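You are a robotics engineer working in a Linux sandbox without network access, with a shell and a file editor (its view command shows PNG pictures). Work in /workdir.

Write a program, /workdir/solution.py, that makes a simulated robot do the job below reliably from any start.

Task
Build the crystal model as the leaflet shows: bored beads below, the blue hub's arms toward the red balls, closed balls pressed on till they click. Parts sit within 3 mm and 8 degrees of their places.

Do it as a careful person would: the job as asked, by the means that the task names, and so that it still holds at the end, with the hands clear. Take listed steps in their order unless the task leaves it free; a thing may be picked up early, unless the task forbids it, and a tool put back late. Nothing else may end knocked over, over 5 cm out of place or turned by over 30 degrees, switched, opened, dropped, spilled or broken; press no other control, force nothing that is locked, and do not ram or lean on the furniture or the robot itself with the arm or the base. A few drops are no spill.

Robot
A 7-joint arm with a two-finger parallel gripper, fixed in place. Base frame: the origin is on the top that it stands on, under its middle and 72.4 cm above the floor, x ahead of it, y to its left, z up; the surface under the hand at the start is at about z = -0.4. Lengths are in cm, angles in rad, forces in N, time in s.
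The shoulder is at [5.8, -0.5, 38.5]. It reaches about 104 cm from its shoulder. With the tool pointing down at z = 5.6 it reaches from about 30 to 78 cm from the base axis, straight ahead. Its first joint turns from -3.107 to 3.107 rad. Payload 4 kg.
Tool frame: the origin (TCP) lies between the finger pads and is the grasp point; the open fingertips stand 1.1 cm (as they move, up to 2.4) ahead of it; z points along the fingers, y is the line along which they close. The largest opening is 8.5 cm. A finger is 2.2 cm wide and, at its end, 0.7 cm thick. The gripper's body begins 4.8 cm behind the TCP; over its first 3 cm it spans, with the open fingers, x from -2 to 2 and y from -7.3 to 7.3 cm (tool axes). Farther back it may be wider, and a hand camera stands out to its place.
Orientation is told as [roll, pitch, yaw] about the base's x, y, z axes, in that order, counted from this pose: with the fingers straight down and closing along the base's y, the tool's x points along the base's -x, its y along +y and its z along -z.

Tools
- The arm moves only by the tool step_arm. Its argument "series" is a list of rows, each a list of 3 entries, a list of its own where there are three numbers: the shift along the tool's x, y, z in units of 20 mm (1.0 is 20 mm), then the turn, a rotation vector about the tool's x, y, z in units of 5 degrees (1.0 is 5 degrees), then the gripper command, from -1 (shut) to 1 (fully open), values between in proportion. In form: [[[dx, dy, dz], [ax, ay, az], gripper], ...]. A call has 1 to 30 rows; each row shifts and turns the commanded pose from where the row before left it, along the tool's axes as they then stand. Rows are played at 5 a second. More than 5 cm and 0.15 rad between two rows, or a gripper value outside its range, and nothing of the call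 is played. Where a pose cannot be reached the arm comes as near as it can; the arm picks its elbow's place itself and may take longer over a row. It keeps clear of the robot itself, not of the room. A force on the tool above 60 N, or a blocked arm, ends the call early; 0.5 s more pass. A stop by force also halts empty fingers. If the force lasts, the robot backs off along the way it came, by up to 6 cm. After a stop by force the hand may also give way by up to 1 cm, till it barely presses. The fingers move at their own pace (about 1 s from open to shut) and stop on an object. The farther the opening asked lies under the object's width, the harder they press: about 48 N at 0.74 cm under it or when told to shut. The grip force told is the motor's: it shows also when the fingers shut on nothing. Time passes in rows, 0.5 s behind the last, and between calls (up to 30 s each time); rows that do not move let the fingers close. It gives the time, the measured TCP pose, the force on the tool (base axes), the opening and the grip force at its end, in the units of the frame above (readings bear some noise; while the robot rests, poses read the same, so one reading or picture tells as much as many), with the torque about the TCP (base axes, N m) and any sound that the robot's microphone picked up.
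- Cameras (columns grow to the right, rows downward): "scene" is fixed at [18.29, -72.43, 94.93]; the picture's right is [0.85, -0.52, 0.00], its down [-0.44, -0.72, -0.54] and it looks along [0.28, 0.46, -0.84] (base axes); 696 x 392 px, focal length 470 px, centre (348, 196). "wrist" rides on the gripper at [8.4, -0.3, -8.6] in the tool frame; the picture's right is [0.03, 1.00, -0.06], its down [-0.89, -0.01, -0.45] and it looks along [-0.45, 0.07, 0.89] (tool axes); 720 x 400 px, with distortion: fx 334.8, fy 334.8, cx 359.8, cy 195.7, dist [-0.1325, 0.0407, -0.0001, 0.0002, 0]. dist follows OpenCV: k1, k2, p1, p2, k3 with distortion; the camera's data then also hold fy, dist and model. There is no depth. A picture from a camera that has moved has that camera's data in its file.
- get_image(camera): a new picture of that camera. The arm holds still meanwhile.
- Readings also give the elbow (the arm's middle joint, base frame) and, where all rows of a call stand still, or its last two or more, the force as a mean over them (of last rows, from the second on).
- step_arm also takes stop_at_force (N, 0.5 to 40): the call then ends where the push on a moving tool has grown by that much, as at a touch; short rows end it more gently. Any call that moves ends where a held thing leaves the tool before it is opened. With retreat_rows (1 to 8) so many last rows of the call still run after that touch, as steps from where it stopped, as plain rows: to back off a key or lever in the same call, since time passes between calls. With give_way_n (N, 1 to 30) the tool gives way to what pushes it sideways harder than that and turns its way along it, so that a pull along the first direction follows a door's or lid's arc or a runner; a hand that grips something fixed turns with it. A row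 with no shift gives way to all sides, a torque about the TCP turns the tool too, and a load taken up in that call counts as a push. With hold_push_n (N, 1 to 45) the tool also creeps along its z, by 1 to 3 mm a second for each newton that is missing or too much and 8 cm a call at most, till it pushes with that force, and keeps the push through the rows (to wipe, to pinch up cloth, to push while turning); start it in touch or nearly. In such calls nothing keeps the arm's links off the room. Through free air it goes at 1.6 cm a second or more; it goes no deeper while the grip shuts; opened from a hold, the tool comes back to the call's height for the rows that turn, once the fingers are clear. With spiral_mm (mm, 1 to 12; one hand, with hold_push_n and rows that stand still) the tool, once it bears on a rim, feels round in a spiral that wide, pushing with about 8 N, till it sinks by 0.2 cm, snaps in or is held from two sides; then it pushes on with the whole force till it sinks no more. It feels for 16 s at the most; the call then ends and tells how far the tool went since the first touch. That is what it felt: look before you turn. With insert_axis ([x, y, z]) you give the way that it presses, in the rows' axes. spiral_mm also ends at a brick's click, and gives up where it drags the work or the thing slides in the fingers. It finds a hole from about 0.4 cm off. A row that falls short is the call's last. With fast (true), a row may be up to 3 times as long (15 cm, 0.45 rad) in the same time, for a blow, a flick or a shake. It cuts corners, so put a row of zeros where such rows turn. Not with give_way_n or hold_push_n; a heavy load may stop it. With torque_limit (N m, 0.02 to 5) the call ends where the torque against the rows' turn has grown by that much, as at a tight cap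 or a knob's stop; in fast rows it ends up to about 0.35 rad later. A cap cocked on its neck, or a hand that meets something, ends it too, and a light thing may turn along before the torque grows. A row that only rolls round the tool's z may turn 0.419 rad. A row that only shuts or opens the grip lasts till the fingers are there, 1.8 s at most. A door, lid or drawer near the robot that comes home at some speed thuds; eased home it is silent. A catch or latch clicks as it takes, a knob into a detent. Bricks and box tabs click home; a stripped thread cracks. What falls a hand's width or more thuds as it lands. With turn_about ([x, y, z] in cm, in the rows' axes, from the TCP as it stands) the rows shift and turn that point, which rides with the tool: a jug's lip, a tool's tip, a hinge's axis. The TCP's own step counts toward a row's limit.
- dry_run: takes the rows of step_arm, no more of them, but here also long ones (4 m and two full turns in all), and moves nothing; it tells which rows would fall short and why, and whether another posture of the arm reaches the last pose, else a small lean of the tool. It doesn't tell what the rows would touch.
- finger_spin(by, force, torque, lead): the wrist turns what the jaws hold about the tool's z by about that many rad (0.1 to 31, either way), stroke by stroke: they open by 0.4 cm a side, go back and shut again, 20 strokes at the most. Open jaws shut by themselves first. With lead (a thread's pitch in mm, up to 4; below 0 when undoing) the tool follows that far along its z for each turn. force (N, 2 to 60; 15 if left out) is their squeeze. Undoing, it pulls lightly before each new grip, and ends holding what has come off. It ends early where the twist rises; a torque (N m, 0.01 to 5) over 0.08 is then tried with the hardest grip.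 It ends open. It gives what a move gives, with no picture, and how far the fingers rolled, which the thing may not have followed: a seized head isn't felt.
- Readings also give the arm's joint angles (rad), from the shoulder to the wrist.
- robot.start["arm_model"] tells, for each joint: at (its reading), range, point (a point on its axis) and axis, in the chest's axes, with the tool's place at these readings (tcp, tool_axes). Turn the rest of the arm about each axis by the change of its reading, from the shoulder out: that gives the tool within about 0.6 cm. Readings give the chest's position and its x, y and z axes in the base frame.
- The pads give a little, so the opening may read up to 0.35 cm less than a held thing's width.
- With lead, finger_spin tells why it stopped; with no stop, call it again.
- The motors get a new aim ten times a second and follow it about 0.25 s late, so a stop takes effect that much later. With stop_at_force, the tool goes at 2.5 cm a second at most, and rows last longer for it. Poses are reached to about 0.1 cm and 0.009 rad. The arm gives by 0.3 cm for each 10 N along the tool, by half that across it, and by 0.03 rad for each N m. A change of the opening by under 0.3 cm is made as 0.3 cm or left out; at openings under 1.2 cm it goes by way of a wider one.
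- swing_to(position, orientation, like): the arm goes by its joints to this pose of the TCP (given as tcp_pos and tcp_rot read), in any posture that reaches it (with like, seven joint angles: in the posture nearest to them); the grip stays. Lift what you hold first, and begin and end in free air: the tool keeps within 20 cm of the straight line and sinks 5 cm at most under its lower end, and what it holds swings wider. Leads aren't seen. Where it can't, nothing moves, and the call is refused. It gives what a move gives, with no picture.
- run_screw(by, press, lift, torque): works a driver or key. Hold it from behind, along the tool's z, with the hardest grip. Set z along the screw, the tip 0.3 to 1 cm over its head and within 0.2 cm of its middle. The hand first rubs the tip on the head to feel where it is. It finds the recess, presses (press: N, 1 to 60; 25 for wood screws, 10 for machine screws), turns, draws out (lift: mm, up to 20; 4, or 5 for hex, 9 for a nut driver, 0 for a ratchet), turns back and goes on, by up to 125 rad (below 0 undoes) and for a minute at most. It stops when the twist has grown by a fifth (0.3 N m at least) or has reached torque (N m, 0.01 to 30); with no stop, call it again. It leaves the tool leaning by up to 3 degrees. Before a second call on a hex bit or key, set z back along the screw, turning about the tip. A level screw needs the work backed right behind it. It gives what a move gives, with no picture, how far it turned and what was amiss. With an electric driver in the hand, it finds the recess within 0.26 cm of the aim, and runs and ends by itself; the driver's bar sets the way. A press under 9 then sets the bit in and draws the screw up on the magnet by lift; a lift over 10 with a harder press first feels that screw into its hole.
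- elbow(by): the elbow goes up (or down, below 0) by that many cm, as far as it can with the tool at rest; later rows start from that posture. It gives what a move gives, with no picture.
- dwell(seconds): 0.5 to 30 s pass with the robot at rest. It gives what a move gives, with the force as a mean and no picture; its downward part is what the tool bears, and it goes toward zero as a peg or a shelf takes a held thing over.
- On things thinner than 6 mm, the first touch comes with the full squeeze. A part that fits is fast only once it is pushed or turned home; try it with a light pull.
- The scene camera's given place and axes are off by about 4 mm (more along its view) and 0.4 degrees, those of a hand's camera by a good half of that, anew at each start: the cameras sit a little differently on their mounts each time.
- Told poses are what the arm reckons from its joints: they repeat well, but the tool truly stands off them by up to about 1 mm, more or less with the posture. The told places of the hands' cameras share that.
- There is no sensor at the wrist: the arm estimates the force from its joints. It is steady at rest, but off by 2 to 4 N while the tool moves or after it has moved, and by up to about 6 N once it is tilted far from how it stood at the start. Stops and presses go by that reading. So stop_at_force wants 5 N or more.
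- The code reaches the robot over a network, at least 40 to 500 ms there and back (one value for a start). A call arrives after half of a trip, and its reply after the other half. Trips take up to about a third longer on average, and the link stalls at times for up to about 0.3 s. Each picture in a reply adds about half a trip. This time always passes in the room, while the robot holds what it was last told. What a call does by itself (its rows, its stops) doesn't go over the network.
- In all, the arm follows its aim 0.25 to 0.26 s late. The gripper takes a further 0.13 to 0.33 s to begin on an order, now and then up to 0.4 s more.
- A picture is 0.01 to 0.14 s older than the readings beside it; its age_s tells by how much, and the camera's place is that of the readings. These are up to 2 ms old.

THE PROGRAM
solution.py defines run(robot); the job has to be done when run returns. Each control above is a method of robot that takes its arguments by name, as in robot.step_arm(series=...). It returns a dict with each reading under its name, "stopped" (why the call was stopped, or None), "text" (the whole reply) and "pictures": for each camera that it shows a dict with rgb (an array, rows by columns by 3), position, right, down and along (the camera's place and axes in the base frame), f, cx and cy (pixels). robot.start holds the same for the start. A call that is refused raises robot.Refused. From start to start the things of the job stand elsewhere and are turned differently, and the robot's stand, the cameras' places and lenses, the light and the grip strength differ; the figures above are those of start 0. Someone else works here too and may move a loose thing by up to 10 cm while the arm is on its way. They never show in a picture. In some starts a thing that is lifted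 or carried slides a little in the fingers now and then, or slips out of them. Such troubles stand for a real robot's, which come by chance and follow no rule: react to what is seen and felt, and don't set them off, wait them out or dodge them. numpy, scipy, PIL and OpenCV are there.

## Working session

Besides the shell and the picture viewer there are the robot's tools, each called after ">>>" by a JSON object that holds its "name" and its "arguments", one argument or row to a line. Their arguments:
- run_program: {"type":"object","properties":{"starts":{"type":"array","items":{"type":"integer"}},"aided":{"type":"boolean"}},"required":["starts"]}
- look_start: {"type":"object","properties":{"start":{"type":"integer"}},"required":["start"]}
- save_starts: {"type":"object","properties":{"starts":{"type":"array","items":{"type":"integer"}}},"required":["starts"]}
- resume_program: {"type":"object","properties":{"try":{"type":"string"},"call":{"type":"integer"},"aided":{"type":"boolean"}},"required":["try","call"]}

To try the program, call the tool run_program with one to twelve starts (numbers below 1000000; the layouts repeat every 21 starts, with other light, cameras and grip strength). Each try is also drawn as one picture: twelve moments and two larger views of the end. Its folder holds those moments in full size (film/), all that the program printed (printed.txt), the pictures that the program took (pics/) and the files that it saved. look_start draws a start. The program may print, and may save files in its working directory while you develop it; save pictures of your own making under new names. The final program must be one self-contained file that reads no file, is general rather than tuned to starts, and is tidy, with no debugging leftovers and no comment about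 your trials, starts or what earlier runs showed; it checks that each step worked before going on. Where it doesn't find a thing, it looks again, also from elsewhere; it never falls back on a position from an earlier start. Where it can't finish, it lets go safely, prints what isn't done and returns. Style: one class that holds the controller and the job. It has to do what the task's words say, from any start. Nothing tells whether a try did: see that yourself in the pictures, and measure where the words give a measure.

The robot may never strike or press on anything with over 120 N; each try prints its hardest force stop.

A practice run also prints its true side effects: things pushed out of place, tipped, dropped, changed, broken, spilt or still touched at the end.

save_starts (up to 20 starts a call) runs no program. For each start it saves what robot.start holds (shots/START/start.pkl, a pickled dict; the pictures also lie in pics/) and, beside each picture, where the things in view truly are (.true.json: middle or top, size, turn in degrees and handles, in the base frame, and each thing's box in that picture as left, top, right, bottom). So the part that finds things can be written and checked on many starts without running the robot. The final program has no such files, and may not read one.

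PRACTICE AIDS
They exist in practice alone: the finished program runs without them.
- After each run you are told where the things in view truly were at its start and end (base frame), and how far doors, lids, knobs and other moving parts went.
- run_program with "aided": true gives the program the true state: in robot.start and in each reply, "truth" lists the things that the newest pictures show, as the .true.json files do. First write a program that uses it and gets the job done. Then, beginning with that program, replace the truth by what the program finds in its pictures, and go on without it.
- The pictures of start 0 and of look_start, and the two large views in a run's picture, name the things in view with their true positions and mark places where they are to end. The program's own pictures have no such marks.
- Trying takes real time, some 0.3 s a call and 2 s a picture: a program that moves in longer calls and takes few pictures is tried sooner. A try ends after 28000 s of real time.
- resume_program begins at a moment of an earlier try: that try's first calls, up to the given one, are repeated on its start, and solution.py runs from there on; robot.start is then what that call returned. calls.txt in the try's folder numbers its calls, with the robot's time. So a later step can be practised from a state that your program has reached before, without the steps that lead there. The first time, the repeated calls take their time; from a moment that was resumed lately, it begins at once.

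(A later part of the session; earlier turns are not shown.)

```bash
cd /workdir && ls && cat build.sh && cat src/a_head.py && cat src/b_vision.py
```

```text
__pycache__
build.sh
cam.py
core.py
data
exp.py
hand.py
mont.py
pics
runs
shots
solution.py
src
start0
tab.py
tab2.py
tv.py
tv2.py
v
cat /workdir/src/*.py > /workdir/core.py
"""Builds the perovskite cell: threads the beads and the hub, then clicks the closed balls on.

Lengths are in cm and angles in rad. Heights of things count from the table top.
"""
from itertools import combinations, product
from types import SimpleNamespace as Record

import cv2
import numpy as np
from numpy.linalg import norm
from scipy.optimize import least_squares
from scipy.spatial.transform import Rotation

UP = np.array([0.0, 0.0, 1.0])

# The kit.
RADIUS = {"red": 1.5, "green": 1.7, "blue": 1.2}
FLAT = {"bead": 0.15, "ball": 0.1}
HUB_HALF, HUB_ARM, SLEEVE_RADIUS, ARM_RADIUS = 3.58, 3.32, 0.6, 0.35
PLATE_HALF, PLATE_TOP, ROD_RADIUS = 8.5, 1.8, 0.3
CENTRE = (0, 0)
CORNERS = [(5, 5), (-5, 5), (-5, -5), (5, -5)]
SIDES = [(5, 0), (0, 5), (-5, 0), (0, -5)]
LOW, MIDDLE, HIGH = 4.4, 9.4, 14.4
TIP = {rod: MIDDLE if rod in SIDES else HIGH for rod in [CENTRE] + CORNERS + SIDES}
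BOARD_HALF, BOARD_TOP = (12.5, 7.5), 1.2
PEGS = list(product((-9, -3, 3, 9), (-3.6, 3.6)))
LEAFLET_WIDTH, LEAFLET_LENGTH, LEAFLET_SLOPE = 42.0, 30.0, 1.08

# The leaflet's steps: colour, kind, rods, final height of the part's middle.
STEPS = [
    ("red", "bead", [CENTRE], LOW),
    ("green", "bead", CORNERS, LOW),
    ("blue", "hub", [CENTRE], MIDDLE),
    ("red", "ball", SIDES, MIDDLE),
    ("red", "ball", [CENTRE], HIGH),
    ("green", "ball", CORNERS, HIGH),
]

# The robot.
TOOL_DOWN = np.diag([-1.0, 1.0, -1.0])
SHOULDER = np.array([6.0, 0.0, 38.5])
UPPER_ARM, FOREARM, HAND_LENGTH, FULL_GAP = 42.1, 31.4, 31.0, 8.5


# ---------------------------------------------------------------- geometry

def unit(v):
    v = np.asarray(v, float)
    return v / np.maximum(norm(v, axis=-1, keepdims=True), 1e-12)


def wrap(a, period=2 * np.pi):
    return (a + period / 2) % period - period / 2


def angle(a, b):
    return np.arccos(np.clip(np.sum(unit(a) * unit(b), axis=-1), -1, 1))


def heading(a):
    """The level unit vector at this angle from the base's x."""
    return np.stack([np.cos(a), np.sin(a), np.zeros(np.shape(a))], axis=-1)


def turn(vector):
    return Rotation.from_rotvec(vector).as_matrix()


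def turn_vector(matrix):
    return Rotation.from_matrix(matrix).as_rotvec()


def shortest_turn(a, b):
    """The rotation vector that takes direction a to direction b."""
    return unit(np.cross(a, b)) * angle(a, b)[..., None]


def across(axis):
    """Two unit vectors square to the axis and to each other."""
    first = unit(np.cross(axis, [0.3137, 0.9492, 0.0251]))
    return first, np.cross(axis, first)


def circle(axis, count):
    """Unit vectors evenly round an axis, or round each of several."""
    first, second = across(axis)
    a = np.arange(count)[:, None] * 2 * np.pi / count
    return np.cos(a) * first[..., None, :] + np.sin(a) * second[..., None, :]


def globe(count):
    """Unit vectors spread evenly over all directions."""
    k = np.arange(count) + 0.5
    z = 1 - 2 * k / count
    return heading(k * np.pi * (3 - 5 ** 0.5)) * np.sqrt(1 - z * z)[:, None] + z[:, None] * UP


def climb(score, start, steps, halvings=5):
    """Pattern search for the highest score; score takes a stack of parameter rows."""
    best, steps = np.array(start, float), np.array(steps, float)
    moves = np.array([m for m in product((0, -1, 1), repeat=len(best)) if np.abs(m).sum() <= 2])
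    for _ in range(60):
        scores = score(best + moves * steps)
        k = int(np.argmax(scores))
        best = best + moves[k] * steps
        if k == 0:
            steps, halvings = steps / 2, halvings - 1
            if halvings < 0:
                break
    return best, float(scores[k])


# ---------------------------------------------------------------- pictures

def white_gains(rgb):
    """Channel gains that make the bright, pale parts of a picture grey."""
    pixels = rgb[::3, ::3].reshape(-1, 3).astype(float) + 1
    top = pixels.max(axis=1)
    pale = pixels[(pixels.min(axis=1) > 0.62 * top) & (top < 252)]
    if len(pale) < 100:
        return np.ones(3)
    white = np.median(pale[pale.sum(axis=1) >= np.percentile(pale.sum(axis=1), 60)], axis=0)
    return white.mean() / white


def make_view(picture, gains):
    """A picture with its camera and with a mask for each colour of the kit."""
    rgb = (np.asarray(picture["rgb"]) * gains).astype(np.float32)
    level = np.log(cv2.GaussianBlur(rgb, (0, 0), 0.8) + 6)
    red, blue = level[..., 0] - level[..., 1], level[..., 2] - level[..., 1]
    masks = {
        "green": (red < -0.3) & (blue < -0.03),
        "red": (red > 0.62) & (red - blue > 0.35),
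        "blue": (blue > 0.3) & (blue - red > 0.55),
        "wood": (red > 0.06) & (red < 0.62) & (red - blue > 0.36) & (blue < -0.08),
    }
    axes = Rotation.from_matrix([picture["right"], picture["down"], picture["along"]]).as_matrix()
    position = np.array(picture["position"], float)
    matrix = np.array([[picture["f"], 0, picture["cx"]],
                       [0, picture.get("fy", picture["f"]), picture["cy"]], [0, 0, 1]], float)
    return Record(rgb=rgb, grey=np.sqrt(rgb @ np.float32([0.3, 0.55, 0.15]) + 5),
                  masks={name: mask.astype(np.float32) for name, mask in masks.items()},
                  free=np.ones(rgb.shape[:2], np.float32), f=matrix[0, 0], matrix=matrix,
                  dist=np.array(picture.get("dist", np.zeros(5)), float),
                  told=(position, axes), position=position, axes=axes)


def correct_mount(view, error):
    """Moves the view's camera from its told pose by a shift and a turn in its own axes."""
    position, axes = view.told
    view.position, view.axes = position + error[:3] @ axes, turn(error[3:6]) @ axes


def project(view, points):
    q = (np.asarray(points, float) - view.position) @ view.axes.T
    depth = np.maximum(q[..., 2], 1e-3)
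    x, y = np.clip(q[..., 0] / depth, -4, 4), np.clip(q[..., 1] / depth, -4, 4)
    k1, k2, p1, p2, k3 = view.dist
    r2 = np.minimum(x * x + y * y, 4)
    scale = 1 + r2 * (k1 + r2 * (k2 + r2 * k3))
    u = x * scale + 2 * p1 * x * y + p2 * (r2 + 2 * x * x)
    v = y * scale + 2 * p2 * x * y + p1 * (r2 + 2 * y * y)
    return np.stack([u, v], axis=-1) * np.diag(view.matrix)[:2] + view.matrix[:2, 2]


def rays(view, pixels):
    pixels = np.asarray(pixels, float)
    flat = cv2.undistortPointsIter(pixels.reshape(-1, 1, 2), view.matrix, view.dist,
                                   None, None, (3, 30, 1e-8)).reshape(-1, 2)
    return unit(np.c_[flat, np.ones(len(flat))] @ view.axes).reshape(*pixels.shape[:-1], 3)


def at_height(view, ray, z):
    """Where rays from the camera come down to a height."""
    return view.position + ray * ((z - view.position[2]) / np.minimum(ray[..., 2:], -1e-3))


def sample(image, pixels, border=cv2.BORDER_CONSTANT):
    grid = np.asarray(pixels, np.float32)
    flat = grid.reshape(-1, 2)
    rows = np.resize(flat, (-(-len(flat) // 256), 256, 2))
    values = cv2.remap(image, rows, None, cv2.INTER_LINEAR, borderMode=border)
    return values.reshape(-1, *image.shape[2:])[:len(flat)].reshape(grid.shape[:-1] + image.shape[2:])


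def in_sight(view, points):
    """Whether points fall inside the picture and beside the hand."""
    return sample(view.free, project(view, points)) > 0.99


def meet(origins, directions):
    """The point nearest to several lines."""
    squares = np.eye(3) - directions[..., :, None] * directions[..., None, :]
    return np.linalg.solve(squares.sum(axis=0) + 1e-9 * np.eye(3),
                           (squares @ origins[..., None]).sum(axis=0))[..., 0]


def fit_circle(points, tolerance):
    """Middle, radius and inlier count of the circle that passes most of the points."""
    rows, squares = np.c_[2 * points, np.ones(len(points))], np.sum(points ** 2, axis=1)
    picks = np.random.default_rng(0).integers(len(points), size=(80, 3))
    trials = np.linalg.solve(rows[picks] + 1e-7 * np.eye(3), squares[picks][..., None])[..., 0]

    def misses(c):
        radius = np.sqrt(np.abs(c[..., 2] + np.sum(c[..., :2] ** 2, axis=-1)))
        return np.abs(norm(points - c[..., None, :2], axis=-1) - radius[..., None]), radius

    best = trials[np.argmin(np.minimum(misses(trials)[0], tolerance).sum(axis=1))]
    for _ in range(4):
        weight = np.clip(1 - (misses(best)[0] / (1.5 * tolerance)) ** 2, 1e-4, 1)
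        best = np.linalg.lstsq(rows * weight[:, None], squares * weight, rcond=None)[0]
    miss, radius = misses(best)
    return best[:2], float(radius), int(np.sum(miss < tolerance))


def fit_sphere(view, colour, ray, size):
    """Fits the outline of a ball, from a rough direction and a rough radius in pixels."""
    mask, count = view.masks[colour], 90
    for fine in (False, False, True):
        spokes, plane = circle(ray, count), np.array(across(ray))
        reach = 3.5 if fine else max(5.0, 0.4 * size)
        radii = size + np.arange(-reach, reach + 0.01, 0.25 if fine else 0.5)
        pixels = project(view, view.position + ray * view.f + spokes[:, None] * radii[:, None])
        inside, free = sample(mask, pixels) > 0.5, sample(view.free, pixels) > 0.99
        if fine:
            colours = cv2.GaussianBlur(sample(view.rgb, pixels) ** 2.2, (9, 1), 2.0)
            slope = norm(np.gradient(colours, axis=1), axis=2)
            slope[:, :5] = slope[:, -5:] = 0
            peak = np.maximum(slope - 0.7 * slope.max(axis=1, keepdims=True), 0) + 1e-9
            edge = peak @ radii / peak.sum(axis=1)
            valid = inside[:, 1] & ~inside[:, -1] & free[:, :-6].all(axis=1)
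        else:
            leaves = inside[:, :-1] & ~inside[:, 1:] & free[:, 1:]
            edge = radii[::-1][np.argmax(leaves[:, ::-1], axis=1)] - 0.25
            valid = leaves.any(axis=1)
        if valid.sum() < 16:
            return None
        points = (spokes[valid] @ plane.T) * edge[valid, None]
        middle, size, hits = fit_circle(points, 0.45 if fine else 0.9)
        if not 3 < size < 150 or norm(middle) > 2 * size:
            return None
        ray = unit(ray * view.f + middle @ plane)
    distance = RADIUS[colour] * np.hypot(view.f, size) / size
    return Record(view=view, colour=colour, ray=ray, size=size, rim=hits / count,
                  distance=distance, centre=view.position + ray * distance)


def sphere_near(view, colour, centre):
    """The outline of a ball that is expected about here, or None."""
    offset = centre - view.position
    size = view.f * RADIUS[colour] / np.sqrt(max(offset @ offset - RADIUS[colour] ** 2, 1.0))
    found = fit_sphere(view, colour, unit(offset), size)
    if found and abs(found.size - size) < 0.15 * size + 0.5 and angle(found.ray, offset) * view.f < size:
        return found
    return None


def find_spheres(view, colour):
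    """All round patches of a colour."""
    mask = cv2.morphologyEx(view.masks[colour].astype(np.uint8), cv2.MORPH_OPEN, np.ones((2, 2)))
    mask = cv2.morphologyEx(mask, cv2.MORPH_CLOSE, np.ones((9, 9) if colour == "blue" else (3, 3)))
    outlines = cv2.findContours(mask, cv2.RETR_EXTERNAL, cv2.CHAIN_APPROX_SIMPLE)[0]
    for outline in outlines:
        cv2.fillPoly(mask, [cv2.convexHull(outline) if colour == "blue" else outline], 1)
    depth = cv2.distanceTransform(mask, cv2.DIST_L2, 5)
    found = []
    for _ in range(60):
        _, size, _, pixel = cv2.minMaxLoc(depth)
        if not 3 < size < 200:
            break
        cv2.circle(depth, pixel, int(1.3 * size + 1), 0, -1)
        ray = rays(view, pixel)
        ball = fit_sphere(view, colour, ray, size * (ray @ view.axes[2]) ** 0.7)
        if ball and ball.rim > 0.3 and all(angle(ball.ray, b.ray) * view.f > 0.5 * b.size for b in found):
            found.append(ball)
    return found


def group_sightings(sightings):
    """Gathers sightings from several views that agree on one ball."""
    groups = []
    for seen in sorted(sightings, key=lambda s: -s.size * s.rim):
        for group in groups:
            if group[0].colour != seen.colour or any(s.view is seen.view for s in group):
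                continue
            both = group + [seen]
            centre = centre_of(both)
            if all(norm(np.cross(centre - s.view.position, s.ray)) < 0.7
                   and abs(norm(centre - s.view.position) / s.distance - 1) < 0.1 for s in both):
                group.append(seen)
                break
        else:
            groups.append([seen])
    return groups


def centre_of(sightings):
    """The middle of a ball from its directions and, more weakly, its apparent sizes."""
    weights = [(np.eye(3) - 0.998 * np.outer(s.ray, s.ray)) * (s.rim / s.distance) ** 2 for s in sightings]
    return np.linalg.solve(sum(weights), sum(w @ s.centre for w, s in zip(weights, sightings)))


def calibrate(groups):
    """The hand camera's error (shift, turn, swell of outlines in pixels) that makes all views agree."""
    def misses(error):
        terms = [error / [0.25, 0.25, 0.25, 0.005, 0.005, 0.005, 0.3]]
        spin = turn(error[3:6])
        for group in groups:
            origins = np.array([s.view.told[0] + error[:3] @ s.view.told[1] for s in group])
            aims = np.array([s.view.axes @ s.ray @ spin @ s.view.told[1] for s in group])
            offsets = meet(origins, aims) - origins
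            f, radius = group[0].view.f, RADIUS[group[0].colour]
            sizes = f * radius / np.sqrt(np.sum(offsets ** 2, axis=1) - radius ** 2)
            terms.append((unit(offsets) - aims).ravel() * f / 0.3)
            terms.append((sizes + error[6] - [s.size for s in group]) / 0.2)
        return np.concatenate(terms)

    return least_squares(misses, np.zeros(7), loss="soft_l1", x_scale=[1, 1, 1, 0.02, 0.02, 0.02, 1]).x
```

```bash
cd /workdir && cat src/c_find.py && cat src/d_arm.py
```

```text
# ---------------------------------------------------------------- finding the kit

DIRECTIONS = globe(2400)


def hole_evidence(seen):
    """For each direction from a ball's middle: how much it looks like a hole, and how well it shows."""
    view, radius = seen.view, RADIUS[seen.colour]
    front = DIRECTIONS @ seen.ray < -0.35
    aims = DIRECTIONS[front]
    mouth = (radius - 0.25) * aims[:, None] + 0.2 * circle(aims, 6)
    ring = unit(aims[:, None] * radius + 0.72 * circle(aims, 12))
    channel = np.ascontiguousarray(view.rgb[..., 0 if seen.colour == "red" else 1])
    pixels = project(view, seen.centre + radius * ring)
    shown = ring @ seen.ray < -0.25
    around = np.sort(np.where(shown, sample(channel, pixels), 999), axis=1)[:, :3].mean(axis=1)
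    clear = np.mean((sample(view.masks[seen.colour], pixels) > 0.5) | ~shown, axis=1) > 0.8
    darkness, weight = np.zeros((2, len(DIRECTIONS)))
    darkness[front] = 1 - sample(channel, project(view, seen.centre + mouth)).mean(axis=1) / (around + 1)
    weight[front] = clear * (min(seen.size, 25) / 25 * (-aims @ seen.ray - 0.3)) ** 2
    return np.clip(darkness, 0, 1), weight


def find_hole(darkness, weight):
    """The direction of the plainest hole in summed evidence, or None."""
    score = darkness / (weight + 0.01)
    best = int(np.argmax(score))
    if score[best] < 0.2:
        return None
    near = DIRECTIONS @ DIRECTIONS[best] > 0.95
    return unit(np.maximum(score[near] - 0.5 * score[best], 0) @ DIRECTIONS[near])


def pixel_size(view, points):
    return norm(points - view.position, axis=-1, keepdims=True) / view.f


def rod_contrast(view, starts, ends, radius, count):
    """How plainly the two long edges of rods show; one value for each rod."""
    points = starts[..., None, :] + (ends - starts)[..., None, :] * np.linspace(0, 1, count)[:, None]
    side = np.cross(unit(ends - starts)[..., None, :], unit(points - view.position))
    length, side, step = norm(side, axis=-1), unit(side), 0.9 * pixel_size(view, points)
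    total = 0
    for edge in (-radius, radius):
        inner, outer = (project(view, points + side * (edge + s)) for s in (-step, step))
        jump = norm(sample(view.rgb, inner) - sample(view.rgb, outer), axis=-1)
        total = total + np.log1p(jump / 15) * (sample(view.free, inner) * sample(view.free, outer) > 0.99)
    return np.mean(total * length, axis=-1)


def placed(poses, points):
    """Points of a thing that stands at each of the poses (x, y, z, yaw)."""
    poses = np.asarray(poses, float)
    return poses[..., None, :3] + np.asarray(points, float) @ np.swapaxes(turn(poses[..., 3:] * UP), -1, -2)


def rectangle(half_x, half_y, spots):
    """Points along the four sides of a rectangle, and their outward normals."""
    normals = np.repeat([[1, 0, 0], [0, 1, 0], [-1, 0, 0], [0, -1, 0]], len(spots), axis=0).astype(float)
    along = np.cross(UP, normals) * np.tile(spots, 4)[:, None]
    return (normals + along) * [half_x, half_y, 0], normals


def line_contrast(view, poses, width=0.2):
    """How plainly the white square on the base shows, point by point, and which points are in sight."""
    points, normals = rectangle(5, 5, np.r_[-0.8:-0.15:8j, 0.15:0.8:8j])
    pixels = [project(view, placed(poses, points + PLATE_TOP * UP + s * width * normals)) for s in (0, -1, 1)]
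    middle, left, right = (sample(view.grey, p) for p in pixels)
    shown = sample(view.free, pixels[1]) * sample(view.free, pixels[2]) > 0.99
    ridge = middle - (left + right) / 2 - 0.3 * np.abs(left - right)
    return np.log1p(np.maximum(ridge, 0)) * shown, shown


def slab_contrast(view, layer, poses, half, top, width):
    """How much a layer falls off across the outline of a slab."""
    points, normals = rectangle(*half, np.linspace(-0.92, 0.92, 14))
    foot = placed(poses, points)
    outward = placed(poses, points + normals) - foot
    side_shows = np.sum((view.position - foot) * outward, axis=-1, keepdims=True) > 0
    outline = foot + np.where(side_shows, 0, top) * UP
    inner, outer = (project(view, outline + s * width * outward) for s in (-1, 1))
    shown = sample(view.free, inner) * sample(view.free, outer) > 0.99
    return np.mean(np.log1p(np.maximum(sample(layer, inner) - sample(layer, outer), 0)) * shown, axis=-1)


def find_slabs(views, layers, z, top, half, count):
    """Rough poses of the best rectangles of this size in the layers, as seen from above."""
    cell, cells = 0.5, 360
    origin = np.mean([view.position for view in views], axis=0)[:2] - cell * cells / 2
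    grid = np.dstack([*np.meshgrid(*[o + cell * np.arange(cells) for o in origin]),
                      np.full((cells, cells), z + top)])
    total, weight = np.zeros((2, cells, cells), np.float32)
    for view, layer in zip(views, layers):
        pixels = project(view, grid)
        shown = sample(view.free, pixels)
        total += shown * sample(layer, pixels)
        weight += shown
    plan, found = total / (weight + 0.1), []
    inner, outer = (tuple(int((h + rim) / cell) * 2 + 1 for h in half) for rim in (-0.2, 1.6))
    for degrees in range(0, 90 if half[0] == half[1] else 180, 3):
        warp = cv2.getRotationMatrix2D((cells / 2, cells / 2), degrees, 1)
        turned = cv2.warpAffine(plan, warp, (cells, cells))
        core, whole = (cv2.boxFilter(turned, -1, size, normalize=False) for size in (inner, outer))
        score = core / np.prod(inner) - (whole - core) / (np.prod(outer) - np.prod(inner))
        for _ in range(count):
            _, value, _, spot = cv2.minMaxLoc(score)
            cv2.circle(score, spot, int(14 / cell), -1, -1)
            middle = origin + cell * cv2.invertAffineTransform(warp) @ [*spot, 1]
            found.append((value, np.r_[middle, z, np.radians(degrees)]))
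    poses = []
    for value, pose in sorted(found, key=lambda f: -f[0]):
        if value > 0.25 and all(norm(pose[:2] - other[:2]) > 14 for other in poses):
            poses.append(pose)
    return poses[:count]


def fit_board(views, pose):
    for width in (0.8, 0.25):
        def score(rows):
            poses = np.insert(rows, 2, pose[2], axis=1)
            return sum(slab_contrast(v, v.masks["wood"], poses, BOARD_HALF, BOARD_TOP, w)
                       for v in views for w in (width, width / 2))
        pose = np.insert(climb(score, pose[[0, 1, 3]], [width, width, width / 12], 2)[0], 2, pose[2])
    return pose


def find_boards(views, table):
    layers = [view.masks["wood"] for view in views]
    return [fit_board(views, pose) for pose in find_slabs(views, layers, table, BOARD_TOP, BOARD_HALF, 2)]


def fit_base(views, pose):
    """Refines the base's pose; also gives the share of its white square that shows where it should."""
    feet = [(*rod, tip - 6.5) for rod, tip in TIP.items()]
    tips = [(*rod, tip - 0.4) for rod, tip in TIP.items()]
    height = pose[2]

    def outline(poses, width):
        return sum(slab_contrast(v, -v.grey, poses, (PLATE_HALF,) * 2, PLATE_TOP, width) for v in views)

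    def detail(poses):
        lines = sum(line_contrast(v, poses)[0].mean(axis=-1) for v in views)
        rods = sum(rod_contrast(v, placed(poses, feet), placed(poses, tips), ROD_RADIUS, 16).mean(axis=-1)
                   for v in views)
        return lines + 2 * rods + 0.3 * outline(poses, 0.12) - 0.5 * len(views) * (poses[:, 2] - height) ** 2

    rough = pose
    for width in (0.8, 0.3):
        rough = climb(lambda p: outline(p, width) + outline(p, width / 2), rough,
                      [width / 2, width / 2, 0, width / 16], 2)[0]
    pose = max((climb(detail, start, [0.06, 0.06, 0.08, 0.008], 3) for start in (pose, rough)),
               key=lambda fit: fit[1])[0]
    lines, shown = np.concatenate([line_contrast(view, pose) for view in views], axis=1)
    return pose, np.sum(lines > 0.4) / max(shown.sum(), 20)


def find_base(views, table):
    layers = [(v.grey < 0.78 * np.percentile(v.grey[::4, ::4], 85)).astype(np.float32) for v in views]
    fits = [fit_base(views, pose) for pose in find_slabs(views, layers, table, PLATE_TOP, (PLATE_HALF,) * 2, 3)]
    pose, share = max(fits, key=lambda fit: fit[1], default=(None, 0))
    return pose if share > 0.2 else None


def find_leaflet(views, table):
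    """The leaning leaflet, from print that several views share: (x, y, z, yaw) of its foot, half width."""
    sift, matcher = cv2.SIFT_create(900), cv2.BFMatcher()
    marks, points = [], [np.zeros((0, 3))]
    for view in views:
        keys, codes = sift.detectAndCompute(np.clip(view.grey ** 2, 0, 255).astype(np.uint8),
                                            view.free.astype(np.uint8))
        if len(keys) > 10:
            marks.append((view.position, rays(view, [k.pt for k in keys]), codes))
    for (here, aims, codes), (there, others, other_codes) in combinations(marks, 2):
        pairs = np.array([(m.queryIdx, m.trainIdx) for m, second in matcher.knnMatch(codes, other_codes, k=2)
                          if m.distance < 0.8 * second.distance]).reshape(-1, 2).astype(int)
        both = np.array([aims[pairs[:, 0]], others[pairs[:, 1]]])
        spots = meet(np.array([here, there])[:, None], both)
        good = (norm(np.cross(spots - here, both[0]), axis=1) < 0.15) & (angle(*both) > 0.1)
        points.append(spots[good & (spots[:, 2] > table + 2) & (spots[:, 2] < table + 27)])
    points = np.concatenate(points)
    if len(points) < 20:
        return None
    points = points[np.unique(np.round(points / 0.7), axis=0, return_index=True)[1]]
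    setback = (points[:, 2] - table) / np.tan(LEAFLET_SLOPE)
    best = (0, 0.0, 0.0)
    for yaw in np.radians(np.arange(360)):
        feet = np.sort(points @ heading(yaw + np.pi / 2) - setback)
        votes = np.searchsorted(feet, feet + 0.8) - np.arange(len(feet))
        best = max(best, (votes.max(), yaw, feet[np.argmax(votes)] + 0.4))
    votes, yaw, foot = best
    if votes < 20:
        return None
    along, back = heading(yaw), heading(yaw + np.pi / 2)
    spread = np.sort(points[np.abs(points @ back - setback - foot) < 0.5] @ along)
    ends = np.searchsorted(spread, spread + LEAFLET_WIDTH - 1)
    first = int(np.argmax(ends - np.arange(len(spread))))
    low, high = spread[first], spread[ends[first] - 1]
    middle = along * (low + high) / 2 + back * foot + table * UP
    return np.r_[middle, yaw], LEAFLET_WIDTH - (high - low) / 2


def hub_match(view, centres, frames):
    """How well hubs at these poses fit a view. A frame's columns are two arms and the sleeve."""
    centres = np.broadcast_to(centres, (len(frames), 3))
    toward = unit(view.position - centres[0])
    skin = globe(200)
    skin = RADIUS["blue"] * skin[skin @ toward > 0.3]
    hidden, edges = np.zeros((len(frames), len(skin)), bool), 0
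    for k, (radius, length) in enumerate([(ARM_RADIUS, HUB_ARM)] * 2 + [(SLEEVE_RADIUS, HUB_HALF)]):
        axis = frames[:, :, k]
        lean, along = (axis @ toward)[:, None], axis @ skin.T
        closing, slant = skin @ toward - along * lean, np.maximum(1 - lean ** 2, 1e-6)
        travel = np.maximum(-closing / slant, 0)
        miss = RADIUS["blue"] ** 2 - along ** 2 + 2 * travel * closing + travel ** 2 * slant
        hidden |= (miss < radius ** 2) & (np.abs(along + travel * lean) < length)
        for way in (axis, -axis):
            edges = edges + rod_contrast(view, centres + 1.5 * way, centres + (length - 0.1) * way, radius, 5)
    pixels = project(view, centres[:, None] + skin if np.ptp(centres, axis=0).any() else centres[0] + skin)
    blue = (2 * sample(view.masks["blue"], pixels) - 1) * sample(view.free, pixels)
    return edges / 6 + 2 * np.mean(np.where(hidden, -blue, blue), axis=1)


def fit_hub(views, centre, upright=False):
    """The hub's frame that best fits the views, with its sleeve pointing up rather than down."""
    def score(frames):
        return sum(hub_match(view, centre, frames) for view in views)

    if upright:
        frames = turn(np.radians(np.arange(0, 90, 0.5))[:, None] * UP)
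        return frames[np.argmax(score(frames))]
    axes = globe(600)[:300]
    frames = (turn(shortest_turn(UP, axes))[:, None]
              @ turn(np.radians(np.arange(0, 90, 9))[:, None] * UP)).reshape(-1, 3, 3)
    fits = []
    for frame in frames[np.argsort(-score(frames))[:8]]:
        change, value = climb(lambda rows: score(turn(rows) @ frame), np.zeros(3), [0.06] * 3, 3)
        fits.append((value, turn(change) @ frame))
    frame = max(fits, key=lambda fit: fit[0])[1]
    return frame if frame[2, 2] > 0 else frame * [1, -1, -1]


# ---------------------------------------------------------------- the arm and the hand

def finger_joint(gap):
    """Where a finger hangs on its inner link (y, z in the tool frame); its tip is 4.5 ahead."""
    y = gap / 2 + 0.75
    return y, np.sqrt(5.72 ** 2 - (y - 1.27) ** 2) - 7.8


def hand_spheres(gap, camera):
    """The hand as rows of x, y, z and radius in the tool frame; the fingers come first."""
    def bar(start, end, count, radius, xs):
        return [(x, *spot, radius) for spot in np.linspace(start, end, count) for x in xs]

    y, z = finger_joint(gap)
    crank = np.arcsin(3.73 / 5.72) - np.arcsin((y - 1.27) / 5.72) - 0.1
    knuckle = (3.06 + 3.25 * np.cos(crank), -8.4 + 3.25 * np.sin(crank))
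    finger = np.array(
        bar((y - 0.4, z + 4.17), (y - 0.4, z + 1.0), 8, 0.38, (-0.76, -0.25, 0.25, 0.76))
        + bar((y + 0.15, z + 3.5), (y + 0.15, z + 0.6), 6, 0.43, (-0.4, 0.4))
        + bar((y + 0.8, z - 0.2), (y + 0.8, z - 0.2), 1, 0.65, (-0.7, 0.7))
        + bar((y + 1.75, z - 0.55), knuckle, 8, 0.65, (-0.75, 0.0, 0.75))
        + bar((y, z), (1.27, -7.8), 8, 0.65, (-1.35, -0.45, 0.45, 1.35))
        + bar((3.3, -8.3), (5.0, -8.0), 2, 1.3, (0.0,)))
    body = (bar((-1.5, -5.95), (1.5, -5.95), 5, 0.95, (-0.8, 0.0, 0.8))
            + bar((-2.2, -8.3), (2.2, -8.3), 3, 2.1, (0.0,))
            + [(*(2.6 * heading(a))[:2], -11.3, 1.3) for a in np.arange(12) * np.pi / 6]
            + bar((0, -13.8), (0, -25.0), 6, 4.0, (0.0,))
            + bar((0, -28.0), (0, -HAND_LENGTH), 2, 5.5, (0.0,))
            + [(-4.3, b, c, 1.35) for b, c in product((-0.9, 0.9), (-9.3, -11.1))]
            + bar((-3.2, -15.2), (3.2, -15.2), 4, 1.7, (4.6, 6.3))
            + [(5.2, camera[1], -11.4, 1.3), (camera[0], camera[1], camera[2] - 1.4, 2.2)])
    return np.vstack([finger, finger * [1, -1, 1, 1], body])


def hide(view, spheres):
    """Marks what these spheres cover as out of sight."""
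    offsets = spheres[:, :3] - view.position
    ahead = unit(offsets) @ view.axes[2] > 0.45
    rims = spheres[ahead, None, :3] + circle(unit(offsets[ahead]), 10) * spheres[ahead, None, 3:]
    for outline in project(view, rims):
        cv2.fillPoly(view.free, [np.round(outline).astype(np.int32)], 0)


def wrist_offset(position, axis):
    return position - HAND_LENGTH * axis - SHOULDER


def lean_and_spin(position, frame):
    """A tool frame as its lean from straight down and its spin from 'camera away from the robot'."""
    lean = shortest_turn(-UP, frame[..., 2])
    x = (turn(-lean) @ frame)[..., 0]
    wrist = wrist_offset(position, frame[..., 2])
    return lean, wrap(np.arctan2(x[..., 1], x[..., 0]) - np.arctan2(wrist[..., 1], wrist[..., 0]))


def frame_of(position, lean, spin):
    leaning = turn(lean)
    wrist = wrist_offset(position, -leaning[..., 2])
    yaw = spin + np.arctan2(wrist[..., 1], wrist[..., 0]) + np.pi
    return leaning @ turn(yaw[..., None] * UP) @ TOOL_DOWN


def reachable(position, frame, slack=0.0):
    """Whether the arm takes these tool poses, elbow up, with its joints well inside their ranges."""
    wrist = wrist_offset(position, frame[..., 2])
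    span, out = norm(wrist, axis=-1), unit(wrist * [1, 1, 0])
    rise = np.arcsin(wrist[..., 2] / span) + np.arccos(np.clip(
        (UPPER_ARM ** 2 + span ** 2 - FOREARM ** 2) / (2 * UPPER_ARM * span), -1, 1))
    forearm = unit(wrist - UPPER_ARM * (np.cos(rise)[..., None] * out + np.sin(rise)[..., None] * UP))
    side, hinge = np.cross(UP, out), unit(np.cross(forearm, frame[..., 2]))
    bend, roll = angle(forearm, frame[..., 2]), angle(side, hinge)
    spin = np.abs(lean_and_spin(position, frame)[1])
    last = angle(np.where((roll < np.pi / 2)[..., None], -hinge, hinge), frame[..., 1])
    plain_wrist = (bend > 0.3) & (roll < 1.2 + slack) & (last < 2.75 + slack)
    straight_wrist = (np.abs(np.sum(side * frame[..., 2], axis=-1)) < 0.2 + slack) & (spin < 1.7 + slack)
    return ((norm(wrist[..., :2], axis=-1) > 26 - 5 * slack) & (span < 72 + 5 * slack)
            & (bend < 1.85 + slack) & (spin < 2.75 + slack) & (plain_wrist | straight_wrist))


def tool_frames(leans, headings, yaws):
    """Tool frames for all these leans, toward so many headings, at so many yaws."""
    tilts = [lean * heading(a) for lean in leans
             for a in np.arange(headings if lean else 1) * 2 * np.pi / headings]
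    spins = turn(np.arange(yaws)[:, None] * 2 * np.pi / yaws * UP) @ TOOL_DOWN
    return (turn(np.array(tilts))[:, None] @ spins).reshape(-1, 3, 3)


def box_distance(points, middle, frame, half):
    outside = np.abs((points - middle) @ frame) - half
    return norm(np.maximum(outside, 0), axis=-1) + np.minimum(outside.max(axis=-1), 0)


def bar_distance(points, start, end, radius):
    offset, way = points - start, end - start
    share = np.clip(offset @ way / max(way @ way, 1e-9), 0, 1)
    return norm(offset - share[..., None] * way, axis=-1) - radius
```

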